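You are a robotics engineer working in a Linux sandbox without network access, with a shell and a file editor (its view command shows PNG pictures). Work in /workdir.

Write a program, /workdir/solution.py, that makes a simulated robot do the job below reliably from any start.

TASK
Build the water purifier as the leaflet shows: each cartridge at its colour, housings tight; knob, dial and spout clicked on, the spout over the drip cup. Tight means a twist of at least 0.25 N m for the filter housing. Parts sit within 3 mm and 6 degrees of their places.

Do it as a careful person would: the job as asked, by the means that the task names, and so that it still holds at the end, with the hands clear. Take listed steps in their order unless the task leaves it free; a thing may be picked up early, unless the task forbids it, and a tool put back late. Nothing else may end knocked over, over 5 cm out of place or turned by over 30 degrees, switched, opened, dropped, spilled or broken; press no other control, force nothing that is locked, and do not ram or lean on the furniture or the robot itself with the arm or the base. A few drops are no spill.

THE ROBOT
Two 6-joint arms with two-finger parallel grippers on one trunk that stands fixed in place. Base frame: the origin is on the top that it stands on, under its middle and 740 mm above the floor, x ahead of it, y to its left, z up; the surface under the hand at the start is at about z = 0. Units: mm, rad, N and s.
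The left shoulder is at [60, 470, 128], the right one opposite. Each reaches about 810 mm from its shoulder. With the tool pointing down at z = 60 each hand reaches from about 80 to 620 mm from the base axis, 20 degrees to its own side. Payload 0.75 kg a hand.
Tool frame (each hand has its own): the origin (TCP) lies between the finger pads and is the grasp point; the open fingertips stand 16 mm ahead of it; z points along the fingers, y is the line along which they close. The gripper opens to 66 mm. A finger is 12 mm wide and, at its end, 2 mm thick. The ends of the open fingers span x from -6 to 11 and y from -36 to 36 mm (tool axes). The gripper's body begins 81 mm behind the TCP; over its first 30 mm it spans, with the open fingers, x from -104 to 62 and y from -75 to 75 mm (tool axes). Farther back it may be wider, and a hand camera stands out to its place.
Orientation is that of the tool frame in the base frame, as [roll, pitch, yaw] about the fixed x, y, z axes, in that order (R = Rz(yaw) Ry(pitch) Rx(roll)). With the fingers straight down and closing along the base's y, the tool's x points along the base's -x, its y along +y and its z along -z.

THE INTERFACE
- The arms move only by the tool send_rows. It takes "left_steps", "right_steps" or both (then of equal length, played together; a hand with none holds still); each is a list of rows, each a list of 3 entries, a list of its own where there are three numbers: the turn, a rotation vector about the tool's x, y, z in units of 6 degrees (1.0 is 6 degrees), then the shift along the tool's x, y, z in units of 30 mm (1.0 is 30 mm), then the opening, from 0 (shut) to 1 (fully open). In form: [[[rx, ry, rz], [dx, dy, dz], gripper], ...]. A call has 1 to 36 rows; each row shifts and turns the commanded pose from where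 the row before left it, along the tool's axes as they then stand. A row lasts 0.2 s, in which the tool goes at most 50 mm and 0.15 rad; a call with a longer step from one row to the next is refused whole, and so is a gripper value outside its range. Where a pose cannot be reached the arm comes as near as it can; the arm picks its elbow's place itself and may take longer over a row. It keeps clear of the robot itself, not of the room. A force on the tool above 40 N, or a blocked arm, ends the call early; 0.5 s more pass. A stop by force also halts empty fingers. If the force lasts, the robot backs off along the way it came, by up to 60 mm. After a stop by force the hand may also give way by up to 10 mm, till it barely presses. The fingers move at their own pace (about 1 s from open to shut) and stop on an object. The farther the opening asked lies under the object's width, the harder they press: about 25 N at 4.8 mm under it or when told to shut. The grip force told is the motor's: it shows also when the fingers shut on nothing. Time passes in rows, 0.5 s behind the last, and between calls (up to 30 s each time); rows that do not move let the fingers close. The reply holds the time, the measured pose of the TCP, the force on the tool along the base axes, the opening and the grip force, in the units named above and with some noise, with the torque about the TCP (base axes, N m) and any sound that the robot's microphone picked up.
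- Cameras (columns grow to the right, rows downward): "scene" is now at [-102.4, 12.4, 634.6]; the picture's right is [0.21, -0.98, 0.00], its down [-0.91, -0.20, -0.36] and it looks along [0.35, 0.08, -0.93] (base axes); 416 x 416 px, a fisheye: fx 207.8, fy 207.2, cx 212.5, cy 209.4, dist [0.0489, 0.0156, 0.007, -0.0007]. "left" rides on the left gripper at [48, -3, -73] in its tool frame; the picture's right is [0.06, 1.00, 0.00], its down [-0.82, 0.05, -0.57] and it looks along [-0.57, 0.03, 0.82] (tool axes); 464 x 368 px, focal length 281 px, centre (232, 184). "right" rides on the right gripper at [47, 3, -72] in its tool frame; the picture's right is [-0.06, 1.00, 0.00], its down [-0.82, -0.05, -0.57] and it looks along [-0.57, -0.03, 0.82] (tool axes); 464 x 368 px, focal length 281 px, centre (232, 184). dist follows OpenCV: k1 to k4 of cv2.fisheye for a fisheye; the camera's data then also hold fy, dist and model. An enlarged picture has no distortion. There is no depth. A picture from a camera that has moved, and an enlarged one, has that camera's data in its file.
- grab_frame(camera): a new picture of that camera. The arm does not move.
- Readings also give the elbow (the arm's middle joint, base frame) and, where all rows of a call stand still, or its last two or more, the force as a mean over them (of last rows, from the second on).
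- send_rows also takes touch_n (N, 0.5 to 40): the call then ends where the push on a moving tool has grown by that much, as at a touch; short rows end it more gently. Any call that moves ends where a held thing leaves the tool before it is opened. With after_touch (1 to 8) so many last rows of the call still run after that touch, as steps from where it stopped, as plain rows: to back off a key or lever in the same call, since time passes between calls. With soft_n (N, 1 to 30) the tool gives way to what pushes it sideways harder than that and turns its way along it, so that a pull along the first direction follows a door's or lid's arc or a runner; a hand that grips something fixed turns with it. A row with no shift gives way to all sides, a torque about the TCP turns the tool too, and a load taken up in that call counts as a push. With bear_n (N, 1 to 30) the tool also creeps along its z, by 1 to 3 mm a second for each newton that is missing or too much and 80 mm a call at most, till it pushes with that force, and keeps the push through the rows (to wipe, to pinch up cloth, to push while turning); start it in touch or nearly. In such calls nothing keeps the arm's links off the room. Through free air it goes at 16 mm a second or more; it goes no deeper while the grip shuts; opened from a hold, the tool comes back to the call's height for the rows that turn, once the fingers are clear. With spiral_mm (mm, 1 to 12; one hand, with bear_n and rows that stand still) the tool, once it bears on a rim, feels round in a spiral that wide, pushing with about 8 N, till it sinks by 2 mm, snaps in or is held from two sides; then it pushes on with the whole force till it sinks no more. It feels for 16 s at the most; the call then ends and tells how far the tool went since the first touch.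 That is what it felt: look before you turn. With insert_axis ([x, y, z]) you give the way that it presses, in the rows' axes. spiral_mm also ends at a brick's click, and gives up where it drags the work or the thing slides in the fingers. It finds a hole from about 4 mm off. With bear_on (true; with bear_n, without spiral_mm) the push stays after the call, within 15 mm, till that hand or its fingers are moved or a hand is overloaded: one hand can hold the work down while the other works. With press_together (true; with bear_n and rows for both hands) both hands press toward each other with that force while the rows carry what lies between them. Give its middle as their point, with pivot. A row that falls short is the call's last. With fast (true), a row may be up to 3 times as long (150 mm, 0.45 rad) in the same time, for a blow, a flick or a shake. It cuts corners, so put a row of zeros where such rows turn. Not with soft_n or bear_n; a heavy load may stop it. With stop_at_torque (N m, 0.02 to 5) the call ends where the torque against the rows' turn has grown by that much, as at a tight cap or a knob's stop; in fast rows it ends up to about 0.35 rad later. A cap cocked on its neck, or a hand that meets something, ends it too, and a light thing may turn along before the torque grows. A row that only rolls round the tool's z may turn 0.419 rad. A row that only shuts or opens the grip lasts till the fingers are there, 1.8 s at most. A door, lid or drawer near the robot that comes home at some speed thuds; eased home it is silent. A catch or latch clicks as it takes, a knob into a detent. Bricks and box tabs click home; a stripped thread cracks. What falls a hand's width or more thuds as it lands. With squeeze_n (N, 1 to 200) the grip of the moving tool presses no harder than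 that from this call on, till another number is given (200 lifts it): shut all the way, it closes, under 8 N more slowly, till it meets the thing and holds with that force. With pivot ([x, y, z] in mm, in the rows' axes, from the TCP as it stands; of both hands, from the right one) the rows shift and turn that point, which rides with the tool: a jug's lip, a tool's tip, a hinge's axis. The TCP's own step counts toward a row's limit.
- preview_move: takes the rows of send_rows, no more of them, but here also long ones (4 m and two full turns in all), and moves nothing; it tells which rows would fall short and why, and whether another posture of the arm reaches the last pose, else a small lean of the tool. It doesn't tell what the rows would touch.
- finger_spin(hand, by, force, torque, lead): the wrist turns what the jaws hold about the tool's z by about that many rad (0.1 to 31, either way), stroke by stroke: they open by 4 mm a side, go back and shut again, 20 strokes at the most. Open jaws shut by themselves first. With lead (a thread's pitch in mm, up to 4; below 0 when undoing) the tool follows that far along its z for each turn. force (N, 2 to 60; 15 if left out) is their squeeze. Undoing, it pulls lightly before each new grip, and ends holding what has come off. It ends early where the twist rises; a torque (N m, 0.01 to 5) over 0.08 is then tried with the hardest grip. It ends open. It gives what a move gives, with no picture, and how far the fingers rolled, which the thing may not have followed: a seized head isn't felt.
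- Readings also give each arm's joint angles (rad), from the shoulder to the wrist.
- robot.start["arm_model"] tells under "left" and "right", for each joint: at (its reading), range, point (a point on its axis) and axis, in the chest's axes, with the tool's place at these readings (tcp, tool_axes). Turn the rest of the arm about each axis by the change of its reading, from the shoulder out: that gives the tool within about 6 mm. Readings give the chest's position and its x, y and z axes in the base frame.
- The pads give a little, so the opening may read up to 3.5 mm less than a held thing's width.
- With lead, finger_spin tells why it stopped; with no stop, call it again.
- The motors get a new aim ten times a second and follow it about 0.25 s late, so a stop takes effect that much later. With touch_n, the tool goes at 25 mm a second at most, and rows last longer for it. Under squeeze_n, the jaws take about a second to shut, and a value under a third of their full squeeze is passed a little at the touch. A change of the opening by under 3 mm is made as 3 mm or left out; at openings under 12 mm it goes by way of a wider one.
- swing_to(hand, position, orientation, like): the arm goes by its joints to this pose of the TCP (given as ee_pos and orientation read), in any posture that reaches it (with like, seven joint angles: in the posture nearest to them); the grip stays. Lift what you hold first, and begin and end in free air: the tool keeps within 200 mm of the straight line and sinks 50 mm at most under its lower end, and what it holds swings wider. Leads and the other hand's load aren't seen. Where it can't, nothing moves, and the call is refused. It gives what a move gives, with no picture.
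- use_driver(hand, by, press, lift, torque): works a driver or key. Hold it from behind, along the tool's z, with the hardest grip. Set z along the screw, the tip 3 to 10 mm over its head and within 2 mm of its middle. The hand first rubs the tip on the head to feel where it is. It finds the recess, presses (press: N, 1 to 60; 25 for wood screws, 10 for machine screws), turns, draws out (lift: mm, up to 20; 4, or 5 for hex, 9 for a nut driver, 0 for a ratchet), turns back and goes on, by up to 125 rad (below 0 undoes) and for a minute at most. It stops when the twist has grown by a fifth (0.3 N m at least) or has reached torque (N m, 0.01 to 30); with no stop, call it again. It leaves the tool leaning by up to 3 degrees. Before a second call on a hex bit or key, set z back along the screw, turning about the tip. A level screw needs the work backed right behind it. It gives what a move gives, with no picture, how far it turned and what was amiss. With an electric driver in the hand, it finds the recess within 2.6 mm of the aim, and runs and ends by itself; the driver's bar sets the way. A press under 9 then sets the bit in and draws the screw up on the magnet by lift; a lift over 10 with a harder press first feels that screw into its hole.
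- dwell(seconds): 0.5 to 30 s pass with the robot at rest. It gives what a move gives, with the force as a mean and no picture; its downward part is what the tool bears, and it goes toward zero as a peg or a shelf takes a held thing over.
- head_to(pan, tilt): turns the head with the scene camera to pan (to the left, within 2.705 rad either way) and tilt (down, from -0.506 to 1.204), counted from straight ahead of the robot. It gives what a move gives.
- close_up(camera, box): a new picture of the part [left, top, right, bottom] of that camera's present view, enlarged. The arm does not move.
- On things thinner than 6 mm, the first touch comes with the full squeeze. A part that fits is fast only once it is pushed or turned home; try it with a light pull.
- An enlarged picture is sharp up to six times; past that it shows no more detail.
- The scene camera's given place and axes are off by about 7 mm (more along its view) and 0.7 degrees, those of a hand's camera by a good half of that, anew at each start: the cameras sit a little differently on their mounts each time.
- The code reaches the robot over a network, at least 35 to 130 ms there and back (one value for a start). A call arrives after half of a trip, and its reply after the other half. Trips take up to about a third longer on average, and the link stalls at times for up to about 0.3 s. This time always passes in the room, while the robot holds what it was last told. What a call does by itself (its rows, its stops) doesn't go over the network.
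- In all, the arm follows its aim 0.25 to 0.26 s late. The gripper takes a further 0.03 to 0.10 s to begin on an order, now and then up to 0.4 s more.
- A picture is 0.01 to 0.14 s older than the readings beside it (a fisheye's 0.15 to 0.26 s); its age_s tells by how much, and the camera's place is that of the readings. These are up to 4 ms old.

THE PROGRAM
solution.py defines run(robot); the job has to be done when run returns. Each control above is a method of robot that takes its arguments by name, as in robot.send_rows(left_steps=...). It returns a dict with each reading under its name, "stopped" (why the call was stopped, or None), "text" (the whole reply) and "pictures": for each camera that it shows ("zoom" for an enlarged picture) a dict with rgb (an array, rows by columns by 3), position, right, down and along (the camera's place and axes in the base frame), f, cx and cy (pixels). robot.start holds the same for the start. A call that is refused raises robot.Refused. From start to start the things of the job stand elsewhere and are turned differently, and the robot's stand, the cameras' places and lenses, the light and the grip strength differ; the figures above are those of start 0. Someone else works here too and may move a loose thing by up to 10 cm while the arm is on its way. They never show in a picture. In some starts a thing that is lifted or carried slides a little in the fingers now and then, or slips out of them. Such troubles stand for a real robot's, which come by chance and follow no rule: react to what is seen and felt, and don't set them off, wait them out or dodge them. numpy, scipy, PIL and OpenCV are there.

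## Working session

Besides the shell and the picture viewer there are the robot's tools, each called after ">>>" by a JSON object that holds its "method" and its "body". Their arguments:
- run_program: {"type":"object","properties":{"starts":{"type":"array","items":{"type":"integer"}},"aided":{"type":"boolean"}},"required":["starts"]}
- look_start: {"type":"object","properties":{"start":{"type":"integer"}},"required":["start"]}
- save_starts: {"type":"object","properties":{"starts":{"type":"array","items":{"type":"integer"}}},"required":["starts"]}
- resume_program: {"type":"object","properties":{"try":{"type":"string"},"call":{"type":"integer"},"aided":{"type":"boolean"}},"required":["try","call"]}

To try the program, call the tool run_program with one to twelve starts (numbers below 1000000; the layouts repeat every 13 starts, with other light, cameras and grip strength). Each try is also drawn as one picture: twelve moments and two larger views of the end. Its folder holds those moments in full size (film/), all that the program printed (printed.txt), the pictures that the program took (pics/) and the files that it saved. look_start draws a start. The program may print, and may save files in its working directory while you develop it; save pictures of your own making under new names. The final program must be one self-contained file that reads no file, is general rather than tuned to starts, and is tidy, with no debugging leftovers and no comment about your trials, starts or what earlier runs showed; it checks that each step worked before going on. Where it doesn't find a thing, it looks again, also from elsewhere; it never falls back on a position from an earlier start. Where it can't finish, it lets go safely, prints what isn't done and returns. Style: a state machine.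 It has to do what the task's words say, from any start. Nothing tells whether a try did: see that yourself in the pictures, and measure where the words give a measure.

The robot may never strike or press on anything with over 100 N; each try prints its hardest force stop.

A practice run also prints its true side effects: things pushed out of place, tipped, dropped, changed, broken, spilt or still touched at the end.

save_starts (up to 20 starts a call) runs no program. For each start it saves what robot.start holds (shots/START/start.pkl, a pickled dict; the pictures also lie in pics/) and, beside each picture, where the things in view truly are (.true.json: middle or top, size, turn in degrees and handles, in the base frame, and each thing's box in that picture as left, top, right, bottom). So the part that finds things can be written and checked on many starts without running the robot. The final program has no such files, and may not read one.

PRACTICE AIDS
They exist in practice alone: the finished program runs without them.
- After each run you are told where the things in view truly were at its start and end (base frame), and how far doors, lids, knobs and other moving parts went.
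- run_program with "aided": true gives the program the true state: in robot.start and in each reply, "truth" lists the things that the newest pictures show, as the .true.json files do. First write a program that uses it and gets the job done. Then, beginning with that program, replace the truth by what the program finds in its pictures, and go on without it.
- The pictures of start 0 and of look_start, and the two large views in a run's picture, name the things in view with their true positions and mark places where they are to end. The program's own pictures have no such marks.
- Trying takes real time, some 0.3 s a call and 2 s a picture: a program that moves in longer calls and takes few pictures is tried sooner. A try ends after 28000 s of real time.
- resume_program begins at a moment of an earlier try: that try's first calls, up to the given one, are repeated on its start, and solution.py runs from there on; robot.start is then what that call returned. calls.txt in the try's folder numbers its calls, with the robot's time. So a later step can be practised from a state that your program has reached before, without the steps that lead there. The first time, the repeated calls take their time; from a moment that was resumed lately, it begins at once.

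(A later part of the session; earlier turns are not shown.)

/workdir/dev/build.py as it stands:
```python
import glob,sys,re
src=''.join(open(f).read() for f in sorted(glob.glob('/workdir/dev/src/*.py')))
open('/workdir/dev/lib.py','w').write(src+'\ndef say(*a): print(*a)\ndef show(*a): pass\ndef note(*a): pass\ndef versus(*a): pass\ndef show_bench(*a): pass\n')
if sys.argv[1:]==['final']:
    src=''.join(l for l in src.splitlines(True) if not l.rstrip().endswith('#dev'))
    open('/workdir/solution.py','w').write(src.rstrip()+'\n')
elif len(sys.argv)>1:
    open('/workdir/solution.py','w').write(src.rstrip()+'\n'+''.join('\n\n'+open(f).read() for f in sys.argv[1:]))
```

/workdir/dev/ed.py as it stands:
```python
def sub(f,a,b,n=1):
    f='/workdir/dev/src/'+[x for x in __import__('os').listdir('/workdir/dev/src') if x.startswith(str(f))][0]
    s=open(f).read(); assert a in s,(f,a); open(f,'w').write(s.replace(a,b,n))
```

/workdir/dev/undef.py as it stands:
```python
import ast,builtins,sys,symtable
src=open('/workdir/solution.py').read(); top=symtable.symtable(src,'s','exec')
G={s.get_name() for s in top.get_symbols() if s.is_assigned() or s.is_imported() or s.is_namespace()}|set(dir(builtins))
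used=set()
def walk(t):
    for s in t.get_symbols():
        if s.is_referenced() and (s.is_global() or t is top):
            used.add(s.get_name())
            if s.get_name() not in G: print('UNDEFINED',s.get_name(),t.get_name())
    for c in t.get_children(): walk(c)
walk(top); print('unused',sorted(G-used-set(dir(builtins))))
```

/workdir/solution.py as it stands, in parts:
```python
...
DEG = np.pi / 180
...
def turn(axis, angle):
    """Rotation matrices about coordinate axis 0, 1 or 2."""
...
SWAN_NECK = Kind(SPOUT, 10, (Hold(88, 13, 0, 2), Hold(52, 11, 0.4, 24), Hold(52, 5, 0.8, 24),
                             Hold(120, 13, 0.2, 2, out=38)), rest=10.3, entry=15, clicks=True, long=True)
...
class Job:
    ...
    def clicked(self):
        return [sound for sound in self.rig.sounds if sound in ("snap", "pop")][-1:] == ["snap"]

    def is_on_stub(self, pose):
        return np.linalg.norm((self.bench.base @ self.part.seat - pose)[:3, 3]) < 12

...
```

>>> {"method": "run_program", "body": {"starts": [8034,8035,8042,8047,8048,8055,8036,8037,8038,8039,8043,8044], "aided": true}}

```text
start 8034: the program ran to its end; ended at 517 s after 334 calls; force stops 0; side effects: none; picture: runs/069_start8034/film.png
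truly, at the start (base frame, mm): purifier base middle [273.0, 33.0, 28.0], turned 156.0 degrees; sealing ring middle [377.0, 315.0, 17.0], turned -79.0 degrees; sediment cartridge middle [318.0, -372.0, 48.0], turned -26.0 degrees; sealing ring middle [360.0, 403.0, 17.0], turned -79.0 degrees; carbon cartridge middle [261.0, -470.0, 48.0], turned -103.0 degrees; sealing ring middle [343.0, 492.0, 17.0], turned -79.0 degrees; membrane cartridge middle [395.0, -259.0, 48.0], turned 60.0 degrees; spout collar middle [248.0, 264.0, 5.0], turned -68.0 degrees; drip cup middle [196.0, -228.0, 11.0], turned 112.0 degrees; drip grille middle [494.0, 448.0, 5.0], turned -50.0 degrees; filter housing middle [464.0, -160.0, 29.0], turned -14.0 degrees; filter housing middle [493.0, -298.0, 57.0], turned -85.0 degrees; filter housing middle [445.0, -403.0, 29.0], turned -160.0 degrees; swan-neck spout middle [313.0, -147.0, 73.0], turned -104.0 degrees; flow knob middle [80.0, -260.0, 10.0], turned 38.0 degrees; month dial middle [193.0, -303.0, 7.0], turned 97.0 degrees
truly, at the end (base frame, mm): purifier base middle [273.0, 33.0, 28.0], turned 156.0 degrees; sealing ring middle [377.0, 315.0, 17.0], turned -79.0 degrees; sediment cartridge middle [318.0, -372.0, 48.0], turned -26.0 degrees; sealing ring middle [360.0, 403.0, 17.0], turned -79.0 degrees; carbon cartridge middle [261.0, -470.0, 48.0], turned -103.0 degrees; sealing ring middle [343.0, 492.0, 17.0], turned -79.0 degrees; membrane cartridge middle [395.0, -259.0, 48.0], turned 60.0 degrees; spout collar middle [143.0, 53.0, 31.0], turned 61.0 degrees; drip cup middle [196.0, -228.0, 11.0], turned 112.0 degrees; drip grille middle [494.0, 448.0, 5.0], turned -50.0 degrees; filter housing middle [464.0, -160.0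, 29.0], turned -14.0 degrees; filter housing middle [493.0, -298.0, 57.0], turned -85.0 degrees; filter housing middle [445.0, -403.0, 29.0], turned -160.0 degrees; swan-neck spout middle [155.0, 81.0, 99.0], turned 157.0 degrees; flow knob middle [80.0, -260.0, 10.0], turned 38.0 degrees; month dial middle [193.0, -303.0, 7.0], turned 97.0 degrees
setback: the spout collar does not go on
the purifier is built

start 8035: the program ran to its end; ended at 319 s after 187 calls; force stops 0; side effects: none; picture: runs/069_start8035/film.png
truly, at the start (base frame, mm): purifier base middle [243.0, -9.0, 28.0], turned 87.0 degrees; sealing ring middle [394.0, 170.0, 17.0], turned -93.0 degrees; sediment cartridge middle [324.0, -387.0, 48.0], turned -77.0 degrees; sealing ring middle [399.0, 260.0, 17.0], turned -93.0 degrees; carbon cartridge middle [311.0, -448.0, 48.0], turned -93.0 degrees; sealing ring middle [405.0, 350.0, 17.0], turned -93.0 degrees; membrane cartridge middle [344.0, -317.0, 48.0], turned 93.0 degrees; spout collar middle [487.0, -50.0, 5.0], turned 112.0 degrees; drip cup middle [196.0, -439.0, 11.0], turned 104.0 degrees; drip grille middle [504.0, 209.0, 5.0], turned -167.0 degrees; filter housing middle [457.0, -195.0, 29.0], turned 67.0 degrees; filter housing middle [453.0, -311.0, 29.0], turned 4.0 degrees; filter housing middle [415.0, -480.0, 29.0], turned 157.0 degrees; swan-neck spout middle [291.0, -237.0, 73.0], turned -80.0 degrees; flow knob middle [476.0, -382.0, 10.0], turned 127.0 degrees; month dial middle [126.0, -290.0, 7.0], turned 80.0 degrees
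truly, at the end (base frame, mm): purifier base middle [243.0, -9.0, 28.0], turned 87.0 degrees; sealing ring middle [394.0, 170.0, 17.0], turned -93.0 degrees; sediment cartridge middle [324.0, -387.0, 48.0], turned -77.0 degrees; sealing ring middle [399.0, 260.0, 17.0], turned -93.0 degrees; carbon cartridge middle [311.0, -448.0, 48.0], turned -93.0 degrees; sealing ring middle [405.0, 350.0, 17.0], turned -93.0 degrees; membrane cartridge middle [344.0, -317.0, 48.0], turned 93.0 degrees; spout collar middle [216.0, 120.0, 31.0], turned 97.0 degrees; drip cup middle [196.0, -439.0, 11.0], turned 104.0 degrees; drip grille middle [504.0, 209.0, 5.0], turned -167.0 degrees; filter housing middle [457.0, -195.0, 29.0], turned 67.0 degrees; filter housing middle [453.0, -311.0, 29.0], turned 4.0 degrees; filter housing middle [415.0, -480.0, 29.0], turned 157.0 degrees; swan-neck spout middle [247.0, 118.0, 99.0], turned 87.0 degrees; flow knob middle [476.0, -382.0, 10.0], turned 127.0 degrees; month dial middle [126.0, -290.0, 7.0], turned 80.0 degrees
the purifier is built

start 8042: the program ran to its end; ended at 354 s after 210 calls; force stops 0; side effects: none; picture: runs/069_start8042/film.png
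truly, at the start (base frame, mm): purifier base middle [265.0, 42.0, 28.0], turned -179.0 degrees; sealing ring middle [303.0, 270.0, 17.0], turned -61.0 degrees; sediment cartridge middle [181.0, -259.0, 48.0], turned -74.0 degrees; sealing ring middle [259.0, 348.0, 17.0], turned -61.0 degrees; carbon cartridge middle [310.0, -446.0, 48.0], turned 37.0 degrees; sealing ring middle [215.0, 427.0, 17.0], turned -61.0 degrees; membrane cartridge middle [257.0, -288.0, 48.0], turned -115.0 degrees; spout collar middle [217.0, 168.0, 5.0], turned -49.0 degrees; drip cup middle [215.0, -374.0, 11.0], turned 154.0 degrees; drip grille middle [396.0, 353.0, 5.0], turned -85.0 degrees; filter housing middle [383.0, -158.0, 29.0], turned -57.0 degrees; filter housing middle [429.0, -303.0, 29.0], turned 160.0 degrees; filter housing middle [444.0, -401.0, 57.0], turned -96.0 degrees; swan-neck spout middle [251.0, -159.0, 73.0], turned -117.0 degrees; flow knob middle [281.0, -84.0, 10.0], turned 46.0 degrees; month dial middle [127.0, -136.0, 7.0], turned 40.0 degrees
truly, at the end (base frame, mm): purifier base middle [265.0, 42.0, 28.0], turned -179.0 degrees; sealing ring middle [303.0, 270.0, 17.0], turned -61.0 degrees; sediment cartridge middle [181.0, -259.0, 48.0], turned -74.0 degrees; sealing ring middle [259.0, 348.0, 17.0], turned -61.0 degrees; carbon cartridge middle [310.0, -446.0, 48.0], turned 37.0 degrees; sealing ring middle [215.0, 427.0, 17.0], turned -61.0 degrees; membrane cartridge middle [257.0, -288.0, 48.0], turned -115.0 degrees; spout collar middle [138.0, 7.0, 31.0], turned 18.0 degrees; drip cup middle [215.0, -374.0, 11.0], turned 154.0 degrees; drip grille middle [396.0, 353.0, 5.0], turned -85.0 degrees; filter housing middle [383.0, -158.0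, 29.0], turned -57.0 degrees; filter housing middle [429.0, -303.0, 29.0], turned 160.0 degrees; filter housing middle [444.0, -401.0, 57.0], turned -96.0 degrees; swan-neck spout middle [138.0, 37.0, 99.0], turned -179.0 degrees; flow knob middle [281.0, -84.0, 10.0], turned 46.0 degrees; month dial middle [127.0, -136.0, 7.0], turned 40.0 degrees
the purifier is built

start 8047: the program ran to its end; ended at 363 s after 217 calls; force stops 0; side effects: none; picture: runs/069_start8047/film.png
truly, at the start (base frame, mm): purifier base middle [273.0, 33.0, 28.0], turned 156.0 degrees; sealing ring middle [377.0, 315.0, 17.0], turned -79.0 degrees; sediment cartridge middle [318.0, -372.0, 48.0], turned -26.0 degrees; sealing ring middle [360.0, 403.0, 17.0], turned -79.0 degrees; carbon cartridge middle [261.0, -470.0, 48.0], turned -103.0 degrees; sealing ring middle [343.0, 492.0, 17.0], turned -79.0 degrees; membrane cartridge middle [395.0, -259.0, 48.0], turned 60.0 degrees; spout collar middle [248.0, 264.0, 5.0], turned -68.0 degrees; drip cup middle [196.0, -228.0, 11.0], turned 112.0 degrees; drip grille middle [494.0, 448.0, 5.0], turned -50.0 degrees; filter housing middle [464.0, -160.0, 29.0], turned -14.0 degrees; filter housing middle [493.0, -298.0, 57.0], turned -85.0 degrees; filter housing middle [445.0, -403.0, 29.0], turned -160.0 degrees; swan-neck spout middle [313.0, -147.0, 73.0], turned -104.0 degrees; flow knob middle [80.0, -260.0, 10.0], turned 38.0 degrees; month dial middle [193.0, -303.0, 7.0], turned 97.0 degrees
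truly, at the end (base frame, mm): purifier base middle [273.0, 33.0, 28.0], turned 156.0 degrees; sealing ring middle [377.0, 315.0, 17.0], turned -79.0 degrees; sediment cartridge middle [318.0, -372.0, 48.0], turned -26.0 degrees; sealing ring middle [360.0, 403.0, 17.0], turned -79.0 degrees; carbon cartridge middle [261.0, -470.0, 48.0], turned -103.0 degrees; sealing ring middle [343.0, 492.0, 17.0], turned -79.0 degrees; membrane cartridge middle [395.0, -259.0, 48.0], turned 60.0 degrees; spout collar middle [143.0, 53.0, 31.0], turned 61.0 degrees; drip cup middle [196.0, -228.0, 11.0], turned 112.0 degrees; drip grille middle [494.0, 448.0, 5.0], turned -50.0 degrees; filter housing middle [464.0, -160.0, 29.0], turned -14.0 degrees; filter housing middle [493.0, -298.0, 57.0], turned -85.0 degrees; filter housing middle [445.0, -403.0, 29.0], turned -160.0 degrees; swan-neck spout middle [155.0, 82.0, 99.0], turned 156.0 degrees; flow knob middle [80.0, -260.0, 10.0], turned 38.0 degrees; month dial middle [193.0, -303.0, 7.0], turned 97.0 degrees
the purifier is built

start 8048: the program ran to its end; ended at 376 s after 222 calls; force stops 0; side effects: none; picture: runs/069_start8048/film.png
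truly, at the start (base frame, mm): purifier base middle [243.0, -9.0, 28.0], turned 87.0 degrees; sealing ring middle [394.0, 170.0, 17.0], turned -93.0 degrees; sediment cartridge middle [324.0, -387.0, 48.0], turned -77.0 degrees; sealing ring middle [399.0, 260.0, 17.0], turned -93.0 degrees; carbon cartridge middle [311.0, -448.0, 48.0], turned -93.0 degrees; sealing ring middle [405.0, 350.0, 17.0], turned -93.0 degrees; membrane cartridge middle [344.0, -317.0, 48.0], turned 93.0 degrees; spout collar middle [487.0, -50.0, 5.0], turned 112.0 degrees; drip cup middle [196.0, -439.0, 11.0], turned 104.0 degrees; drip grille middle [504.0, 209.0, 5.0], turned -167.0 degrees; filter housing middle [457.0, -195.0, 29.0], turned 67.0 degrees; filter housing middle [453.0, -311.0, 29.0], turned 4.0 degrees; filter housing middle [415.0, -480.0, 29.0], turned 157.0 degrees; swan-neck spout middle [291.0, -237.0, 73.0], turned -80.0 degrees; flow knob middle [476.0, -382.0, 10.0], turned 127.0 degrees; month dial middle [126.0, -290.0, 7.0], turned 80.0 degrees
truly, at the end (base frame, mm): purifier base middle [244.0, -9.0, 28.0], turned 87.0 degrees; sealing ring middle [394.0, 170.0, 17.0], turned -93.0 degrees; sediment cartridge middle [324.0, -387.0, 48.0], turned -77.0 degrees; sealing ring middle [399.0, 260.0, 17.0], turned -93.0 degrees; carbon cartridge middle [311.0, -448.0, 48.0], turned -93.0 degrees; sealing ring middle [405.0, 350.0, 17.0], turned -93.0 degrees; membrane cartridge middle [344.0, -317.0, 48.0], turned 93.0 degrees; spout collar middle [216.0, 119.0, 31.0], turned -7.0 degrees; drip cup middle [196.0, -439.0, 11.0], turned 104.0 degrees; drip grille middle [504.0, 209.0, 5.0], turned -167.0 degrees; filter housing middle [457.0, -195.0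, 29.0], turned 67.0 degrees; filter housing middle [453.0, -311.0, 29.0], turned 4.0 degrees; filter housing middle [415.0, -480.0, 29.0], turned 157.0 degrees; swan-neck spout middle [247.0, 117.0, 99.0], turned 85.0 degrees; flow knob middle [476.0, -382.0, 10.0], turned 127.0 degrees; month dial middle [126.0, -290.0, 7.0], turned 80.0 degrees
setback: the spout collar is not in the fingers
setback: the spout collar is not where it was
the purifier is built

start 8055: the program ran to its end; ended at 302 s after 177 calls; force stops 0; side effects: none; picture: runs/069_start8055/film.png
truly, at the start (base frame, mm): purifier base middle [265.0, 42.0, 28.0], turned -179.0 degrees; sealing ring middle [303.0, 270.0, 17.0], turned -61.0 degrees; sediment cartridge middle [181.0, -259.0, 48.0], turned -74.0 degrees; sealing ring middle [259.0, 348.0, 17.0], turned -61.0 degrees; carbon cartridge middle [310.0, -446.0, 48.0], turned 37.0 degrees; sealing ring middle [215.0, 427.0, 17.0], turned -61.0 degrees; membrane cartridge middle [257.0, -288.0, 48.0], turned -115.0 degrees; spout collar middle [217.0, 168.0, 5.0], turned -49.0 degrees; drip cup middle [215.0, -374.0, 11.0], turned 154.0 degrees; drip grille middle [396.0, 353.0, 5.0], turned -85.0 degrees; filter housing middle [383.0, -158.0, 29.0], turned -57.0 degrees; filter housing middle [429.0, -303.0, 29.0], turned 160.0 degrees; filter housing middle [444.0, -401.0, 57.0], turned -96.0 degrees; swan-neck spout middle [251.0, -159.0, 73.0], turned -117.0 degrees; flow knob middle [281.0, -84.0, 10.0], turned 46.0 degrees; month dial middle [127.0, -136.0, 7.0], turned 40.0 degrees
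truly, at the end (base frame, mm): purifier base middle [265.0, 42.0, 28.0], turned -179.0 degrees; sealing ring middle [303.0, 270.0, 17.0], turned -61.0 degrees; sediment cartridge middle [181.0, -259.0, 48.0], turned -74.0 degrees; sealing ring middle [259.0, 348.0, 17.0], turned -61.0 degrees; carbon cartridge middle [310.0, -446.0, 48.0], turned 37.0 degrees; sealing ring middle [215.0, 427.0, 17.0], turned -61.0 degrees; membrane cartridge middle [257.0, -288.0, 48.0], turned -115.0 degrees; spout collar middle [139.0, 6.0, 31.0], turned 15.0 degrees; drip cup middle [215.0, -374.0, 11.0], turned 154.0 degrees; drip grille middle [396.0, 353.0, 5.0], turned -85.0 degrees; filter housing middle [383.0, -158.0, 29.0], turned -57.0 degrees; filter housing middle [429.0, -303.0, 29.0], turned 160.0 degrees; filter housing middle [444.0, -401.0, 57.0], turned -96.0 degrees; swan-neck spout middle [137.0, 38.0, 99.0], turned -177.0 degrees; flow knob middle [281.0, -84.0, 10.0], turned 46.0 degrees; month dial middle [127.0, -136.0, 7.0], turned 40.0 degrees
the purifier is built

start 8036: the program ran to its end; ended at 277 s after 152 calls; force stops 0; side effects: none; picture: runs/069_start8036/film.png
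truly, at the start (base frame, mm): purifier base middle [301.0, -6.0, 28.0], turned -94.0 degrees; sealing ring middle [339.0, 240.0, 17.0], turned -92.0 degrees; sediment cartridge middle [306.0, -378.0, 48.0], turned -127.0 degrees; sealing ring middle [343.0, 330.0, 17.0], turned -92.0 degrees; carbon cartridge middle [278.0, -508.0, 48.0], turned -112.0 degrees; sealing ring middle [346.0, 419.0, 17.0], turned -92.0 degrees; membrane cartridge middle [378.0, -318.0, 48.0], turned 9.0 degrees; spout collar middle [437.0, 26.0, 5.0], turned 36.0 degrees; drip cup middle [158.0, -49.0, 11.0], turned -156.0 degrees; drip grille middle [160.0, 108.0, 5.0], turned -17.0 degrees; filter housing middle [368.0, -227.0, 57.0], turned -88.0 degrees; filter housing middle [486.0, -342.0, 29.0], turned 0.0 degrees; filter housing middle [524.0, -465.0, 29.0], turned 176.0 degrees; swan-neck spout middle [210.0, -223.0, 73.0], turned -97.0 degrees; flow knob middle [335.0, -463.0, 10.0], turned -86.0 degrees; month dial middle [85.0, -239.0, 7.0], turned -165.0 degrees
truly, at the end (base frame, mm): purifier base middle [301.0, -6.0, 28.0], turned -94.0 degrees; sealing ring middle [339.0, 240.0, 17.0], turned -92.0 degrees; sediment cartridge middle [306.0, -378.0, 48.0], turned -127.0 degrees; sealing ring middle [343.0, 330.0, 17.0], turned -92.0 degrees; carbon cartridge middle [278.0, -508.0, 48.0], turned -112.0 degrees; sealing ring middle [346.0, 419.0, 17.0], turned -92.0 degrees; membrane cartridge middle [378.0, -318.0, 48.0], turned 9.0 degrees; spout collar middle [326.0, -135.0, 31.0], turned 14.0 degrees; drip cup middle [158.0, -49.0, 11.0], turned -156.0 degrees; drip grille middle [160.0, 108.0, 5.0], turned -17.0 degrees; filter housing middle [368.0, -227.0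, 57.0], turned -88.0 degrees; filter housing middle [486.0, -342.0, 29.0], turned 0.0 degrees; filter housing middle [524.0, -465.0, 29.0], turned 176.0 degrees; swan-neck spout middle [295.0, -133.0, 99.0], turned -95.0 degrees; flow knob middle [335.0, -463.0, 10.0], turned -86.0 degrees; month dial middle [85.0, -239.0, 7.0], turned -165.0 degrees
the purifier is built

start 8037: the program ran to its end; ended at 270 s after 154 calls; force stops 0; side effects: none; picture: runs/069_start8037/film.png
truly, at the start (base frame, mm): purifier base middle [274.0, 54.0, 28.0], turned 13.0 degrees; sealing ring middle [379.0, 265.0, 17.0], turned -90.0 degrees; sediment cartridge middle [352.0, -361.0, 48.0], turned 20.0 degrees; sealing ring middle [379.0, 355.0, 17.0], turned -90.0 degrees; carbon cartridge middle [291.0, -442.0, 48.0], turned -13.0 degrees; sealing ring middle [379.0, 445.0, 17.0], turned -90.0 degrees; membrane cartridge middle [299.0, -238.0, 48.0], turned -74.0 degrees; spout collar middle [483.0, 302.0, 5.0], turned -143.0 degrees; drip cup middle [582.0, -276.0, 11.0], turned 93.0 degrees; drip grille middle [171.0, 277.0, 5.0], turned -36.0 degrees; filter housing middle [476.0, -173.0, 29.0], turned -42.0 degrees; filter housing middle [423.0, -277.0, 57.0], turned -80.0 degrees; filter housing middle [454.0, -461.0, 29.0], turned -131.0 degrees; swan-neck spout middle [329.0, -147.0, 73.0], turned -103.0 degrees; flow knob middle [502.0, 19.0, 10.0], turned -160.0 degrees; month dial middle [127.0, -276.0, 7.0], turned 83.0 degrees
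truly, at the end (base frame, mm): purifier base middle [274.0, 54.0, 28.0], turned 13.0 degrees; sealing ring middle [379.0, 265.0, 17.0], turned -90.0 degrees; sediment cartridge middle [352.0, -361.0, 48.0], turned 20.0 degrees; sealing ring middle [379.0, 355.0, 17.0], turned -90.0 degrees; carbon cartridge middle [291.0, -442.0, 48.0], turned -13.0 degrees; sealing ring middle [379.0, 445.0, 17.0], turned -90.0 degrees; membrane cartridge middle [299.0, -238.0, 48.0], turned -74.0 degrees; spout collar middle [390.0, 115.0, 31.0], turned -51.0 degrees; drip cup middle [582.0, -276.0, 11.0], turned 93.0 degrees; drip grille middle [171.0, 277.0, 5.0], turned -36.0 degrees; filter housing middle [476.0, -173.0, 29.0], turned -42.0 degrees; filter housing middle [423.0, -277.0, 57.0], turned -80.0 degrees; filter housing middle [454.0, -461.0, 29.0], turned -131.0 degrees; swan-neck spout middle [397.0, 85.0, 99.0], turned 13.0 degrees; flow knob middle [502.0, 19.0, 10.0], turned -160.0 degrees; month dial middle [127.0, -276.0, 7.0], turned 83.0 degrees
the purifier is built

start 8038: the program ran to its end; ended at 278 s after 153 calls; force stops 0; side effects: none; picture: runs/069_start8038/film.png
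truly, at the start (base frame, mm): purifier base middle [368.0, -38.0, 28.0], turned -89.0 degrees; sealing ring middle [353.0, 227.0, 17.0], turned -79.0 degrees; sediment cartridge middle [333.0, -438.0, 48.0], turned -56.0 degrees; sealing ring middle [336.0, 315.0, 17.0], turned -79.0 degrees; carbon cartridge middle [370.0, -507.0, 48.0], turned -167.0 degrees; sealing ring middle [319.0, 404.0, 17.0], turned -79.0 degrees; membrane cartridge middle [347.0, -369.0, 48.0], turned -92.0 degrees; spout collar middle [227.0, 102.0, 5.0], turned 127.0 degrees; drip cup middle [171.0, -83.0, 11.0], turned 148.0 degrees; drip grille middle [448.0, 306.0, 5.0], turned 99.0 degrees; filter housing middle [582.0, -209.0, 29.0], turned -19.0 degrees; filter housing middle [448.0, -290.0, 29.0], turned -119.0 degrees; filter housing middle [478.0, -428.0, 57.0], turned -86.0 degrees; swan-neck spout middle [270.0, -289.0, 73.0], turned -93.0 degrees; flow knob middle [243.0, -137.0, 10.0], turned 95.0 degrees; month dial middle [134.0, -207.0, 7.0], turned 164.0 degrees
truly, at the end (base frame, mm): purifier base middle [368.0, -38.0, 28.0], turned -89.0 degrees; sealing ring middle [353.0, 227.0, 17.0], turned -79.0 degrees; sediment cartridge middle [333.0, -438.0, 48.0], turned -56.0 degrees; sealing ring middle [336.0, 315.0, 17.0], turned -79.0 degrees; carbon cartridge middle [370.0, -507.0, 48.0], turned -167.0 degrees; sealing ring middle [319.0, 404.0, 17.0], turned -79.0 degrees; membrane cartridge middle [347.0, -369.0, 48.0], turned -92.0 degrees; spout collar middle [406.0, -164.0, 31.0], turned 119.0 degrees; drip cup middle [171.0, -83.0, 11.0], turned 148.0 degrees; drip grille middle [448.0, 306.0, 5.0], turned 99.0 degrees; filter housing middle [582.0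, -209.0, 29.0], turned -19.0 degrees; filter housing middle [448.0, -290.0, 29.0], turned -119.0 degrees; filter housing middle [478.0, -428.0, 57.0], turned -86.0 degrees; swan-neck spout middle [374.0, -165.0, 99.0], turned -88.0 degrees; flow knob middle [243.0, -137.0, 10.0], turned 95.0 degrees; month dial middle [134.0, -207.0, 7.0], turned 164.0 degrees
the purifier is built

start 8039: the program ran to its end; ended at 289 s after 150 calls; force stops 0; side effects: none; picture: runs/069_start8039/film.png
truly, at the start (base frame, mm): purifier base middle [401.0, -55.0, 28.0], turned -103.0 degrees; sealing ring middle [362.0, 173.0, 17.0], turned -90.0 degrees; sediment cartridge middle [377.0, -386.0, 48.0], turned -158.0 degrees; sealing ring middle [362.0, 263.0, 17.0], turned -90.0 degrees; carbon cartridge middle [348.0, -519.0, 48.0], turned -57.0 degrees; sealing ring middle [361.0, 353.0, 17.0], turned -90.0 degrees; membrane cartridge middle [426.0, -316.0, 48.0], turned -80.0 degrees; spout collar middle [189.0, 72.0, 5.0], turned 56.0 degrees; drip cup middle [198.0, -135.0, 11.0], turned -42.0 degrees; drip grille middle [600.0, 370.0, 5.0], turned -138.0 degrees; filter housing middle [535.0, -316.0, 29.0], turned -65.0 degrees; filter housing middle [501.0, -413.0, 29.0], turned 177.0 degrees; filter housing middle [486.0, -531.0, 29.0], turned -98.0 degrees; swan-neck spout middle [326.0, -274.0, 73.0], turned -90.0 degrees; flow knob middle [205.0, -48.0, 10.0], turned 6.0 degrees; month dial middle [237.0, -251.0, 7.0], turned 8.0 degrees
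truly, at the end (base frame, mm): purifier base middle [401.0, -55.0, 28.0], turned -103.0 degrees; sealing ring middle [362.0, 173.0, 17.0], turned -90.0 degrees; sediment cartridge middle [377.0, -386.0, 48.0], turned -158.0 degrees; sealing ring middle [362.0, 263.0, 17.0], turned -90.0 degrees; carbon cartridge middle [348.0, -519.0, 48.0], turned -57.0 degrees; sealing ring middle [361.0, 353.0, 17.0], turned -90.0 degrees; membrane cartridge middle [426.0, -316.0, 48.0], turned -80.0 degrees; spout collar middle [405.0, -187.0, 31.0], turned 12.0 degrees; drip cup middle [198.0, -135.0, 11.0], turned -42.0 degrees; drip grille middle [600.0, 370.0, 5.0], turned -138.0 degrees; filter housing middle [535.0, -316.0, 29.0], turned -65.0 degrees; filter housing middle [501.0, -413.0, 29.0], turned 177.0 degrees; filter housing middle [486.0, -531.0, 29.0], turned -98.0 degrees; swan-neck spout middle [375.0, -179.0, 99.0], turned -104.0 degrees; flow knob middle [205.0, -48.0, 10.0], turned 6.0 degrees; month dial middle [237.0, -251.0, 7.0], turned 8.0 degrees
the purifier is built

start 8043: the program ran to its end; ended at 297 s after 169 calls; force stops 0; side effects: none; picture: runs/069_start8043/film.png
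truly, at the start (base frame, mm): purifier base middle [327.0, -36.0, 28.0], turned 3.0 degrees; sealing ring middle [423.0, 181.0, 17.0], turned -95.0 degrees; sediment cartridge middle [316.0, -404.0, 48.0], turned -72.0 degrees; sealing ring middle [432.0, 271.0, 17.0], turned -95.0 degrees; carbon cartridge middle [255.0, -433.0, 48.0], turned -88.0 degrees; sealing ring middle [440.0, 360.0, 17.0], turned -95.0 degrees; membrane cartridge middle [317.0, -299.0, 48.0], turned 81.0 degrees; spout collar middle [310.0, 142.0, 5.0], turned 127.0 degrees; drip cup middle [235.0, -280.0, 11.0], turned -179.0 degrees; drip grille middle [223.0, 337.0, 5.0], turned -138.0 degrees; filter housing middle [346.0, -172.0, 57.0], turned -97.0 degrees; filter housing middle [421.0, -318.0, 29.0], turned -98.0 degrees; filter housing middle [405.0, -482.0, 29.0], turned -176.0 degrees; swan-neck spout middle [229.0, -182.0, 73.0], turned -103.0 degrees; flow knob middle [513.0, -340.0, 10.0], turned -134.0 degrees; month dial middle [136.0, -244.0, 7.0], turned -30.0 degrees
truly, at the end (base frame, mm): purifier base middle [327.0, -36.0, 28.0], turned 3.0 degrees; sealing ring middle [423.0, 181.0, 17.0], turned -95.0 degrees; sediment cartridge middle [316.0, -404.0, 48.0], turned -72.0 degrees; sealing ring middle [432.0, 271.0, 17.0], turned -95.0 degrees; carbon cartridge middle [255.0, -433.0, 48.0], turned -88.0 degrees; sealing ring middle [440.0, 360.0, 17.0], turned -95.0 degrees; membrane cartridge middle [317.0, -299.0, 48.0], turned 81.0 degrees; spout collar middle [452.0, 5.0, 31.0], turned -154.0 degrees; drip cup middle [235.0, -280.0, 11.0], turned -179.0 degrees; drip grille middle [223.0, 337.0, 5.0], turned -138.0 degrees; filter housing middle [346.0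, -172.0, 57.0], turned -97.0 degrees; filter housing middle [421.0, -318.0, 29.0], turned -98.0 degrees; filter housing middle [405.0, -482.0, 29.0], turned -176.0 degrees; swan-neck spout middle [452.0, -26.0, 99.0], turned 0.0 degrees; flow knob middle [513.0, -340.0, 10.0], turned -134.0 degrees; month dial middle [136.0, -244.0, 7.0], turned -30.0 degrees
the purifier is built

start 8044: the program ran to its end; ended at 299 s after 188 calls; force stops 0; side effects: none; picture: runs/069_start8044/film.png
truly, at the start (base frame, mm): purifier base middle [305.0, 68.0, 28.0], turned -3.0 degrees; sealing ring middle [462.0, 265.0, 17.0], turned -77.0 degrees; sediment cartridge middle [375.0, -313.0, 48.0], turned -88.0 degrees; sealing ring middle [442.0, 353.0, 17.0], turned -77.0 degrees; carbon cartridge middle [326.0, -443.0, 48.0], turned -117.0 degrees; sealing ring middle [422.0, 441.0, 17.0], turned -77.0 degrees; membrane cartridge middle [371.0, -222.0, 48.0], turned 86.0 degrees; spout collar middle [253.0, 446.0, 5.0], turned -11.0 degrees; drip cup middle [203.0, -216.0, 11.0], turned -138.0 degrees; drip grille middle [299.0, 204.0, 5.0], turned 65.0 degrees; filter housing middle [500.0, -178.0, 29.0], turned 170.0 degrees; filter housing middle [488.0, -312.0, 29.0], turned -92.0 degrees; filter housing middle [496.0, -487.0, 29.0], turned -178.0 degrees; swan-neck spout middle [363.0, -109.0, 73.0], turned -97.0 degrees; flow knob middle [314.0, -228.0, 10.0], turned 9.0 degrees; month dial middle [68.0, -322.0, 7.0], turned -11.0 degrees
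truly, at the end (base frame, mm): purifier base middle [305.0, 68.0, 28.0], turned -3.0 degrees; sealing ring middle [462.0, 265.0, 17.0], turned -77.0 degrees; sediment cartridge middle [375.0, -313.0, 48.0], turned -88.0 degrees; sealing ring middle [442.0, 353.0, 17.0], turned -77.0 degrees; carbon cartridge middle [326.0, -443.0, 48.0], turned -117.0 degrees; sealing ring middle [422.0, 441.0, 17.0], turned -77.0 degrees; membrane cartridge middle [371.0, -222.0, 48.0], turned 86.0 degrees; spout collar middle [434.0, 94.0, 31.0], turned 31.0 degrees; drip cup middle [203.0, -216.0, 11.0], turned -138.0 degrees; drip grille middle [299.0, 204.0, 5.0], turned 65.0 degrees; filter housing middle [500.0, -178.0, 29.0], turned 170.0 degrees; filter housing middle [488.0, -312.0, 29.0], turned -92.0 degrees; filter housing middle [496.0, -487.0, 29.0], turned -178.0 degrees; swan-neck spout middle [430.0, 64.0, 99.0], turned -7.0 degrees; flow knob middle [314.0, -228.0, 10.0], turned 9.0 degrees; month dial middle [68.0, -322.0, 7.0], turned -11.0 degrees
the purifier is built
```

```bash
cd /workdir/dev; cp final_v14.py ../solution.py; for d in ../runs/069_start*; do echo "== $d"; grep -E "^HEADING|^TRUTH spout |TROUBLE" $d/log.txt | grep -v collar | cut -c1-150; done
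```

```text
== ../runs/069_start8034
HEADING located -1.8 step -2.0
HEADING held 0.6
HEADING outline 0.74 before -0.8 after 0.1 [ 2.4   4.1  -0.08]
TRUTH spout [145.   4.] z[32.0, 164.0] tilt 5 yaw -330 base [273.0, 33.0, 28.0] 156.0
HEADING located 0.0 step -0.2
HEADING outline 0.75 before -0.1 after -0.2 [1.69 0.07 0.41]
TRUTH spout [127.  -0.] z[32.0, 164.0] tilt 5 yaw 0 base [273.0, 33.0, 28.0] 156.0
HEADING located -2.0 step -1.9
HEADING held -1.8
HEADING outline 0.73 before -2.0 after -0.5 [ 3.32 -0.28  0.43]
TRUTH spout [127.   4.] z[36.0, 161.0] tilt 0 yaw 1 base [273.0, 33.0, 28.0] 156.0
== ../runs/069_start8035
HEADING located -0.3 step -0.2
HEADING held -0.8
HEADING outline 0.65 before -2.8 after -0.5 [0.45 0.06 0.06]
TRUTH spout [162.  35.] z[32.0, 164.0] tilt 5 yaw 90 base [243.0, -9.0, 28.0] 87.0
HEADING located -0.1 step 0.4
HEADING held -1.4
HEADING outline 0.83 before -1.0 after 1.6 [ 2.05 -5.28  0.14]
TRUTH spout [127.   3.] z[36.0, 161.0] tilt 0 yaw 0 base [243.0, -9.0, 28.0] 87.0
== ../runs/069_start8036
HEADING located 0.2 step 0.6
HEADING held 0.5
HEADING outline 0.86 before -0.0 after -0.3 [ 0.72 -0.66  0.46]
TRUTH spout [127.   3.] z[36.0, 161.0] tilt 0 yaw -1 base [301.0, -6.0, 28.0] -94.0
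== ../runs/069_start8037
HEADING located -0.2 step -0.5
HEADING held -1.1
HEADING outline 0.72 before -1.0 after -0.9 [ 1.3   1.29 -0.13]
TRUTH spout [127.   3.] z[36.0, 161.0] tilt 0 yaw 0 base [274.0, 54.0, 28.0] 13.0
== ../runs/069_start8038
HEADING located -1.0 step -0.1
HEADING held -2.2
HEADING outline 0.69 before -1.9 after 0.6 [-4.3   4.62  0.18]
TRUTH spout [127.   4.] z[36.0, 161.0] tilt 0 yaw 1 base [368.0, -38.0, 28.0] -89.0
== ../runs/069_start8039
HEADING located -0.2 step 1.2
HEADING held 2.0
HEADING outline 0.75 before 0.1 after 0.3 [-1.24  0.92  0.29]
TRUTH spout [127.   3.] z[36.0, 161.0] tilt 0 yaw -1 base [401.0, -55.0, 28.0] -103.0
== ../runs/069_start8042
HEADING located -1.2 step -1.9
HEADING held 0.6
HEADING outline 0.74 before -1.2 after 0.3 [ 0.54  0.76 -0.2 ]
TRUTH spout [118.   2.] z[34.0, 163.0] tilt 3 yaw 343 base [265.0, 42.0, 28.0] -179.0
HEADING located 0.1 step -0.1
HEADING held -0.7
HEADING outline 0.73 before -1.0 after 0.1 [-0.17 -2.08  0.64]
TRUTH spout [127.   3.] z[36.0, 161.0] tilt 0 yaw 0 base [265.0, 42.0, 28.0] -179.0
== ../runs/069_start8043
HEADING located -0.4 step 0.3
HEADING held -0.6
HEADING outline 0.73 before 2.0 after 0.6 [-0.07 -2.85 -0.07]
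TRUTH spout [125.   3.] z[36.0, 161.0] tilt 0 yaw -3 base [327.0, -36.0, 28.0] 3.0
== ../runs/069_start8044
HEADING located 1.4 step 0.8
HEADING held 1.4
HEADING outline 0.74 before 3.0 after -0.2 [ 1.09 -2.55  0.31]
TRUTH spout [125.   3.] z[36.0, 161.0] tilt 0 yaw -4 base [305.0, 68.0, 28.0] -3.0
== ../runs/069_start8047
HEADING located 0.8 step 0.5
HEADING held 1.5
HEADING outline 0.66 before -0.8 after 0.5 [ 0.73 -0.82 -0.28]
TRUTH spout [150.  11.] z[34.0, 163.0] tilt 3 yaw -316 base [273.0, 33.0, 28.0] 156.0
HEADING located -1.8 step -2.3
HEADING outline 0.76 before -2.1 after -0.1 [ 1.47 -0.18  0.59]
TRUTH spout [128.   0.] z[32.0, 164.0] tilt 5 yaw 0 base [273.0, 33.0, 28.0] 156.0
HEADING located -0.4 step -0.3
HEADING held -1.1
HEADING outline 0.70 before -1.0 after -3.0 [-3.12  4.27 -0.13]
TRUTH spout [128.   3.] z[36.0, 161.0] tilt 0 yaw 0 base [273.0, 33.0, 28.0] 156.0
== ../runs/069_start8048
HEADING located 0.6 step 0.9
HEADING held -3.1
HEADING outline 0.71 before -1.3 after -0.8 [-0.78  2.07  0.37]
TRUTH spout [162.  35.] z[32.0, 164.0] tilt 5 yaw 90 base [243.0, -9.0, 28.0] 87.0
HEADING located -0.2 step 0.5
HEADING held -0.1
HEADING outline 0.80 before 1.0 after 2.1 [ 2.51 -5.81  0.24]
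TRUTH spout [126.   4.] z[36.0, 161.0] tilt 0 yaw -2 base [244.0, -9.0, 28.0] 87.0
== ../runs/069_start8055
HEADING located 0.1 step -1.6
HEADING held 2.3
HEADING outline 0.64 before -1.1 after 0.2 [ 1.11  8.38 -0.04]
TRUTH spout [119.   1.] z[34.0, 163.0] tilt 3 yaw 344 base [265.0, 42.0, 28.0] -179.0
HEADING located -0.1 step -0.1
HEADING outline 0.64 before -3.0 after 0.5 [ 1.27 -3.29  0.37]
TRUTH spout [128.   2.] z[36.0, 161.0] tilt 0 yaw 2 base [265.0, 42.0, 28.0] -179.0
```

```bash
cd /workdir/dev; cat > e.py <<'EOF'
from ed import sub
sub(20,"turn(2, -91 * DEG), at","turn(2, -90 * DEG), at")
sub(80,"ASKEW = 7 * DEG","ASKEW = 6.5 * DEG")
sub(80,'''        """The pose of a spout on its stub, turned as a look from above shows it. From there the hand has all of
        it in view, in the plane of its arch."""''','''        """Corrects the heading of a spout on its stub by a look from above, in the plane of its arch."""''')
EOF
python3 e.py; python3 undef.py; python3 build.py final; cp ../solution.py final_v15.py; cp -r src src_v15; diff final_v14.py final_v15.py; awk 'length>120' ../solution.py; grep -nE "say\(|show\(|#dev|pickle|open\(|truth" ../solution.py; python3 -m pyflakes ../solution.py 2>&1 | head
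```

```text
unused ['run']
535c535
<     return [Part(name, kind, colour, pose_of(turn(2, -92 * DEG), at + UP * kind.rest))
---
>     return [Part(name, kind, colour, pose_of(turn(2, -90 * DEG), at + UP * kind.rest))
2033a2034
> ASKEW = 6.5 * DEG  # a spout that points farther off is put on anew
2315c2316,2317
<             upon = pose_of(turn(2, heading(upon)), seat[:3, 3] + 3 * UP) @ SPOUT_LOOSE
---
>             upon = pose_of(turn(2, heading(upon)), seat[:3, 3])
>             upon = upon if self.clicked() else shifted(upon, 3 * UP) @ SPOUT_LOOSE
2322a2325,2352
>     def sight_heading(self, pose):
>         """Corrects the heading of a spout on its stub by a look from above, in the plane of its arch."""
>         target, marks = carry(pose, (SPOUT.reach / 2, 0, SPOUT.height)), carry(pose, SPOUT.middle[::3])
>         bearings, leans, distances = grid(np.arange(0, 360, 12) * DEG, span(0.5, 0.25), (210, 280, 380)).T
>         built = self.bench.built()
> 
>         def merit(look):
>             camera = look[1] @ look[0].mount
>             seen, way = carry(inverse(camera), marks), camera[:3, 3] - target
>             hidden = np.any([solid.hides(marks, camera[:3, 3], 2.0) for solid in built], 0)
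>             shown = ~hidden & (np.abs(seen[:, 1] / seen[:, 2] + 0.32) < 0.3)  # in the picture, over the fingertips
>             _, aside, above = unit(way) @ pose[:3, :3]
>             return shown.mean() - 1.5 * abs(aside) + 0.4 * above - np.linalg.norm(way) / 1500
> 
>         self.park()
>         looks = [(arm, tool) for arm in self.rig.arms
>                  for tool in self.viewpoints(arm, target, tool_axes(bearings, leans), distances)]
>         if not looks:
>             return pose
>         arm, tool = max(looks, key=merit)
>         arm.set_jaw(FULL_OPENING)
>         self.go(arm, tool)
>         views = arm.close_look(target - 25 * UP, 1.6 * SPOUT.reach)
>         guesses = nudged(pose, grid([0], [0], span(0.42, 0.02), span(6, 1), span(6, 1), [0]))
>         fit = seek_shape(views, SPOUT, guesses, [0.006, 0.006, 0.05, 2, 2, 0.5], built)
>         self.park()
>         return nudged(pose, step_between(pose, fit.pose) * (0, 0, fit.outline > 0.5, 0, 0, 0))
> 
2557a2588
>         """Lifts the part. A spout that is loose on its stub is swivelled instead; a clicked one has to come off."""
2559c2590,2591
<         if entry and self.kind is SWAN_NECK:
---
>         fast = entry and self.kind is SWAN_NECK and self.clicked()
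>         if entry and self.kind is SWAN_NECK and not fast:
2565a2598,2602
>         if fast and self.clicked():  # the base has come along: it is let down gently, and a few such pulls will do
>             self.arm.glide(held @ inverse(self.grip), 20, touch_n=20)
>             self.part.tries += MOST_TRIES // 5
>             self.move.goal, self.move.final = self.bench.base @ self.part.seat, True
>             return self.release
2686,2688c2723,2724
<             elif self.kind is SWAN_NECK and self.clicked():  # from above, which shows whether it is over the cup
<                 self.aim_camera(self.arm, carry(self.goal, SPOUT.centre), 0.0, 0.0, 240)
<                 fit = self.sight(self.goal, 3, [0], 0.006, expected=True)
---
>             elif self.kind is SWAN_NECK and self.clicked():
>                 fit = Fit(self.sight_heading(self.goal))
2690a2727
>                 fit.pose = self.sight_heading(fit.pose) if fit.outline >= 0.4 else fit.pose
2701c2738
<                 amiss = not self.clicked() or self.kind is SWAN_NECK and fit.outline > 0.6 and abs(miss[2]) > 8 * DEG
---
>                 amiss = not self.clicked() or self.kind is SWAN_NECK and abs(miss[2]) > ASKEW
python3.13: No module named pyflakes
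```

```bash
cd /workdir/dev; cat > e.py <<'EOF'
from ed import sub
sub(80,"fast = entry and self.kind is SWAN_NECK and self.clicked()","fast = self.kind is SWAN_NECK and self.is_on_stub(held) and self.clicked()")
EOF
python3 e.py; python3 undef.py; python3 build.py final; cp ../solution.py final_v15.py; rm -r src_v15; cp -r src src_v15; python3 -c "import ast;ast.parse(open('../solution.py').read())"
```

```text
unused ['run']
```

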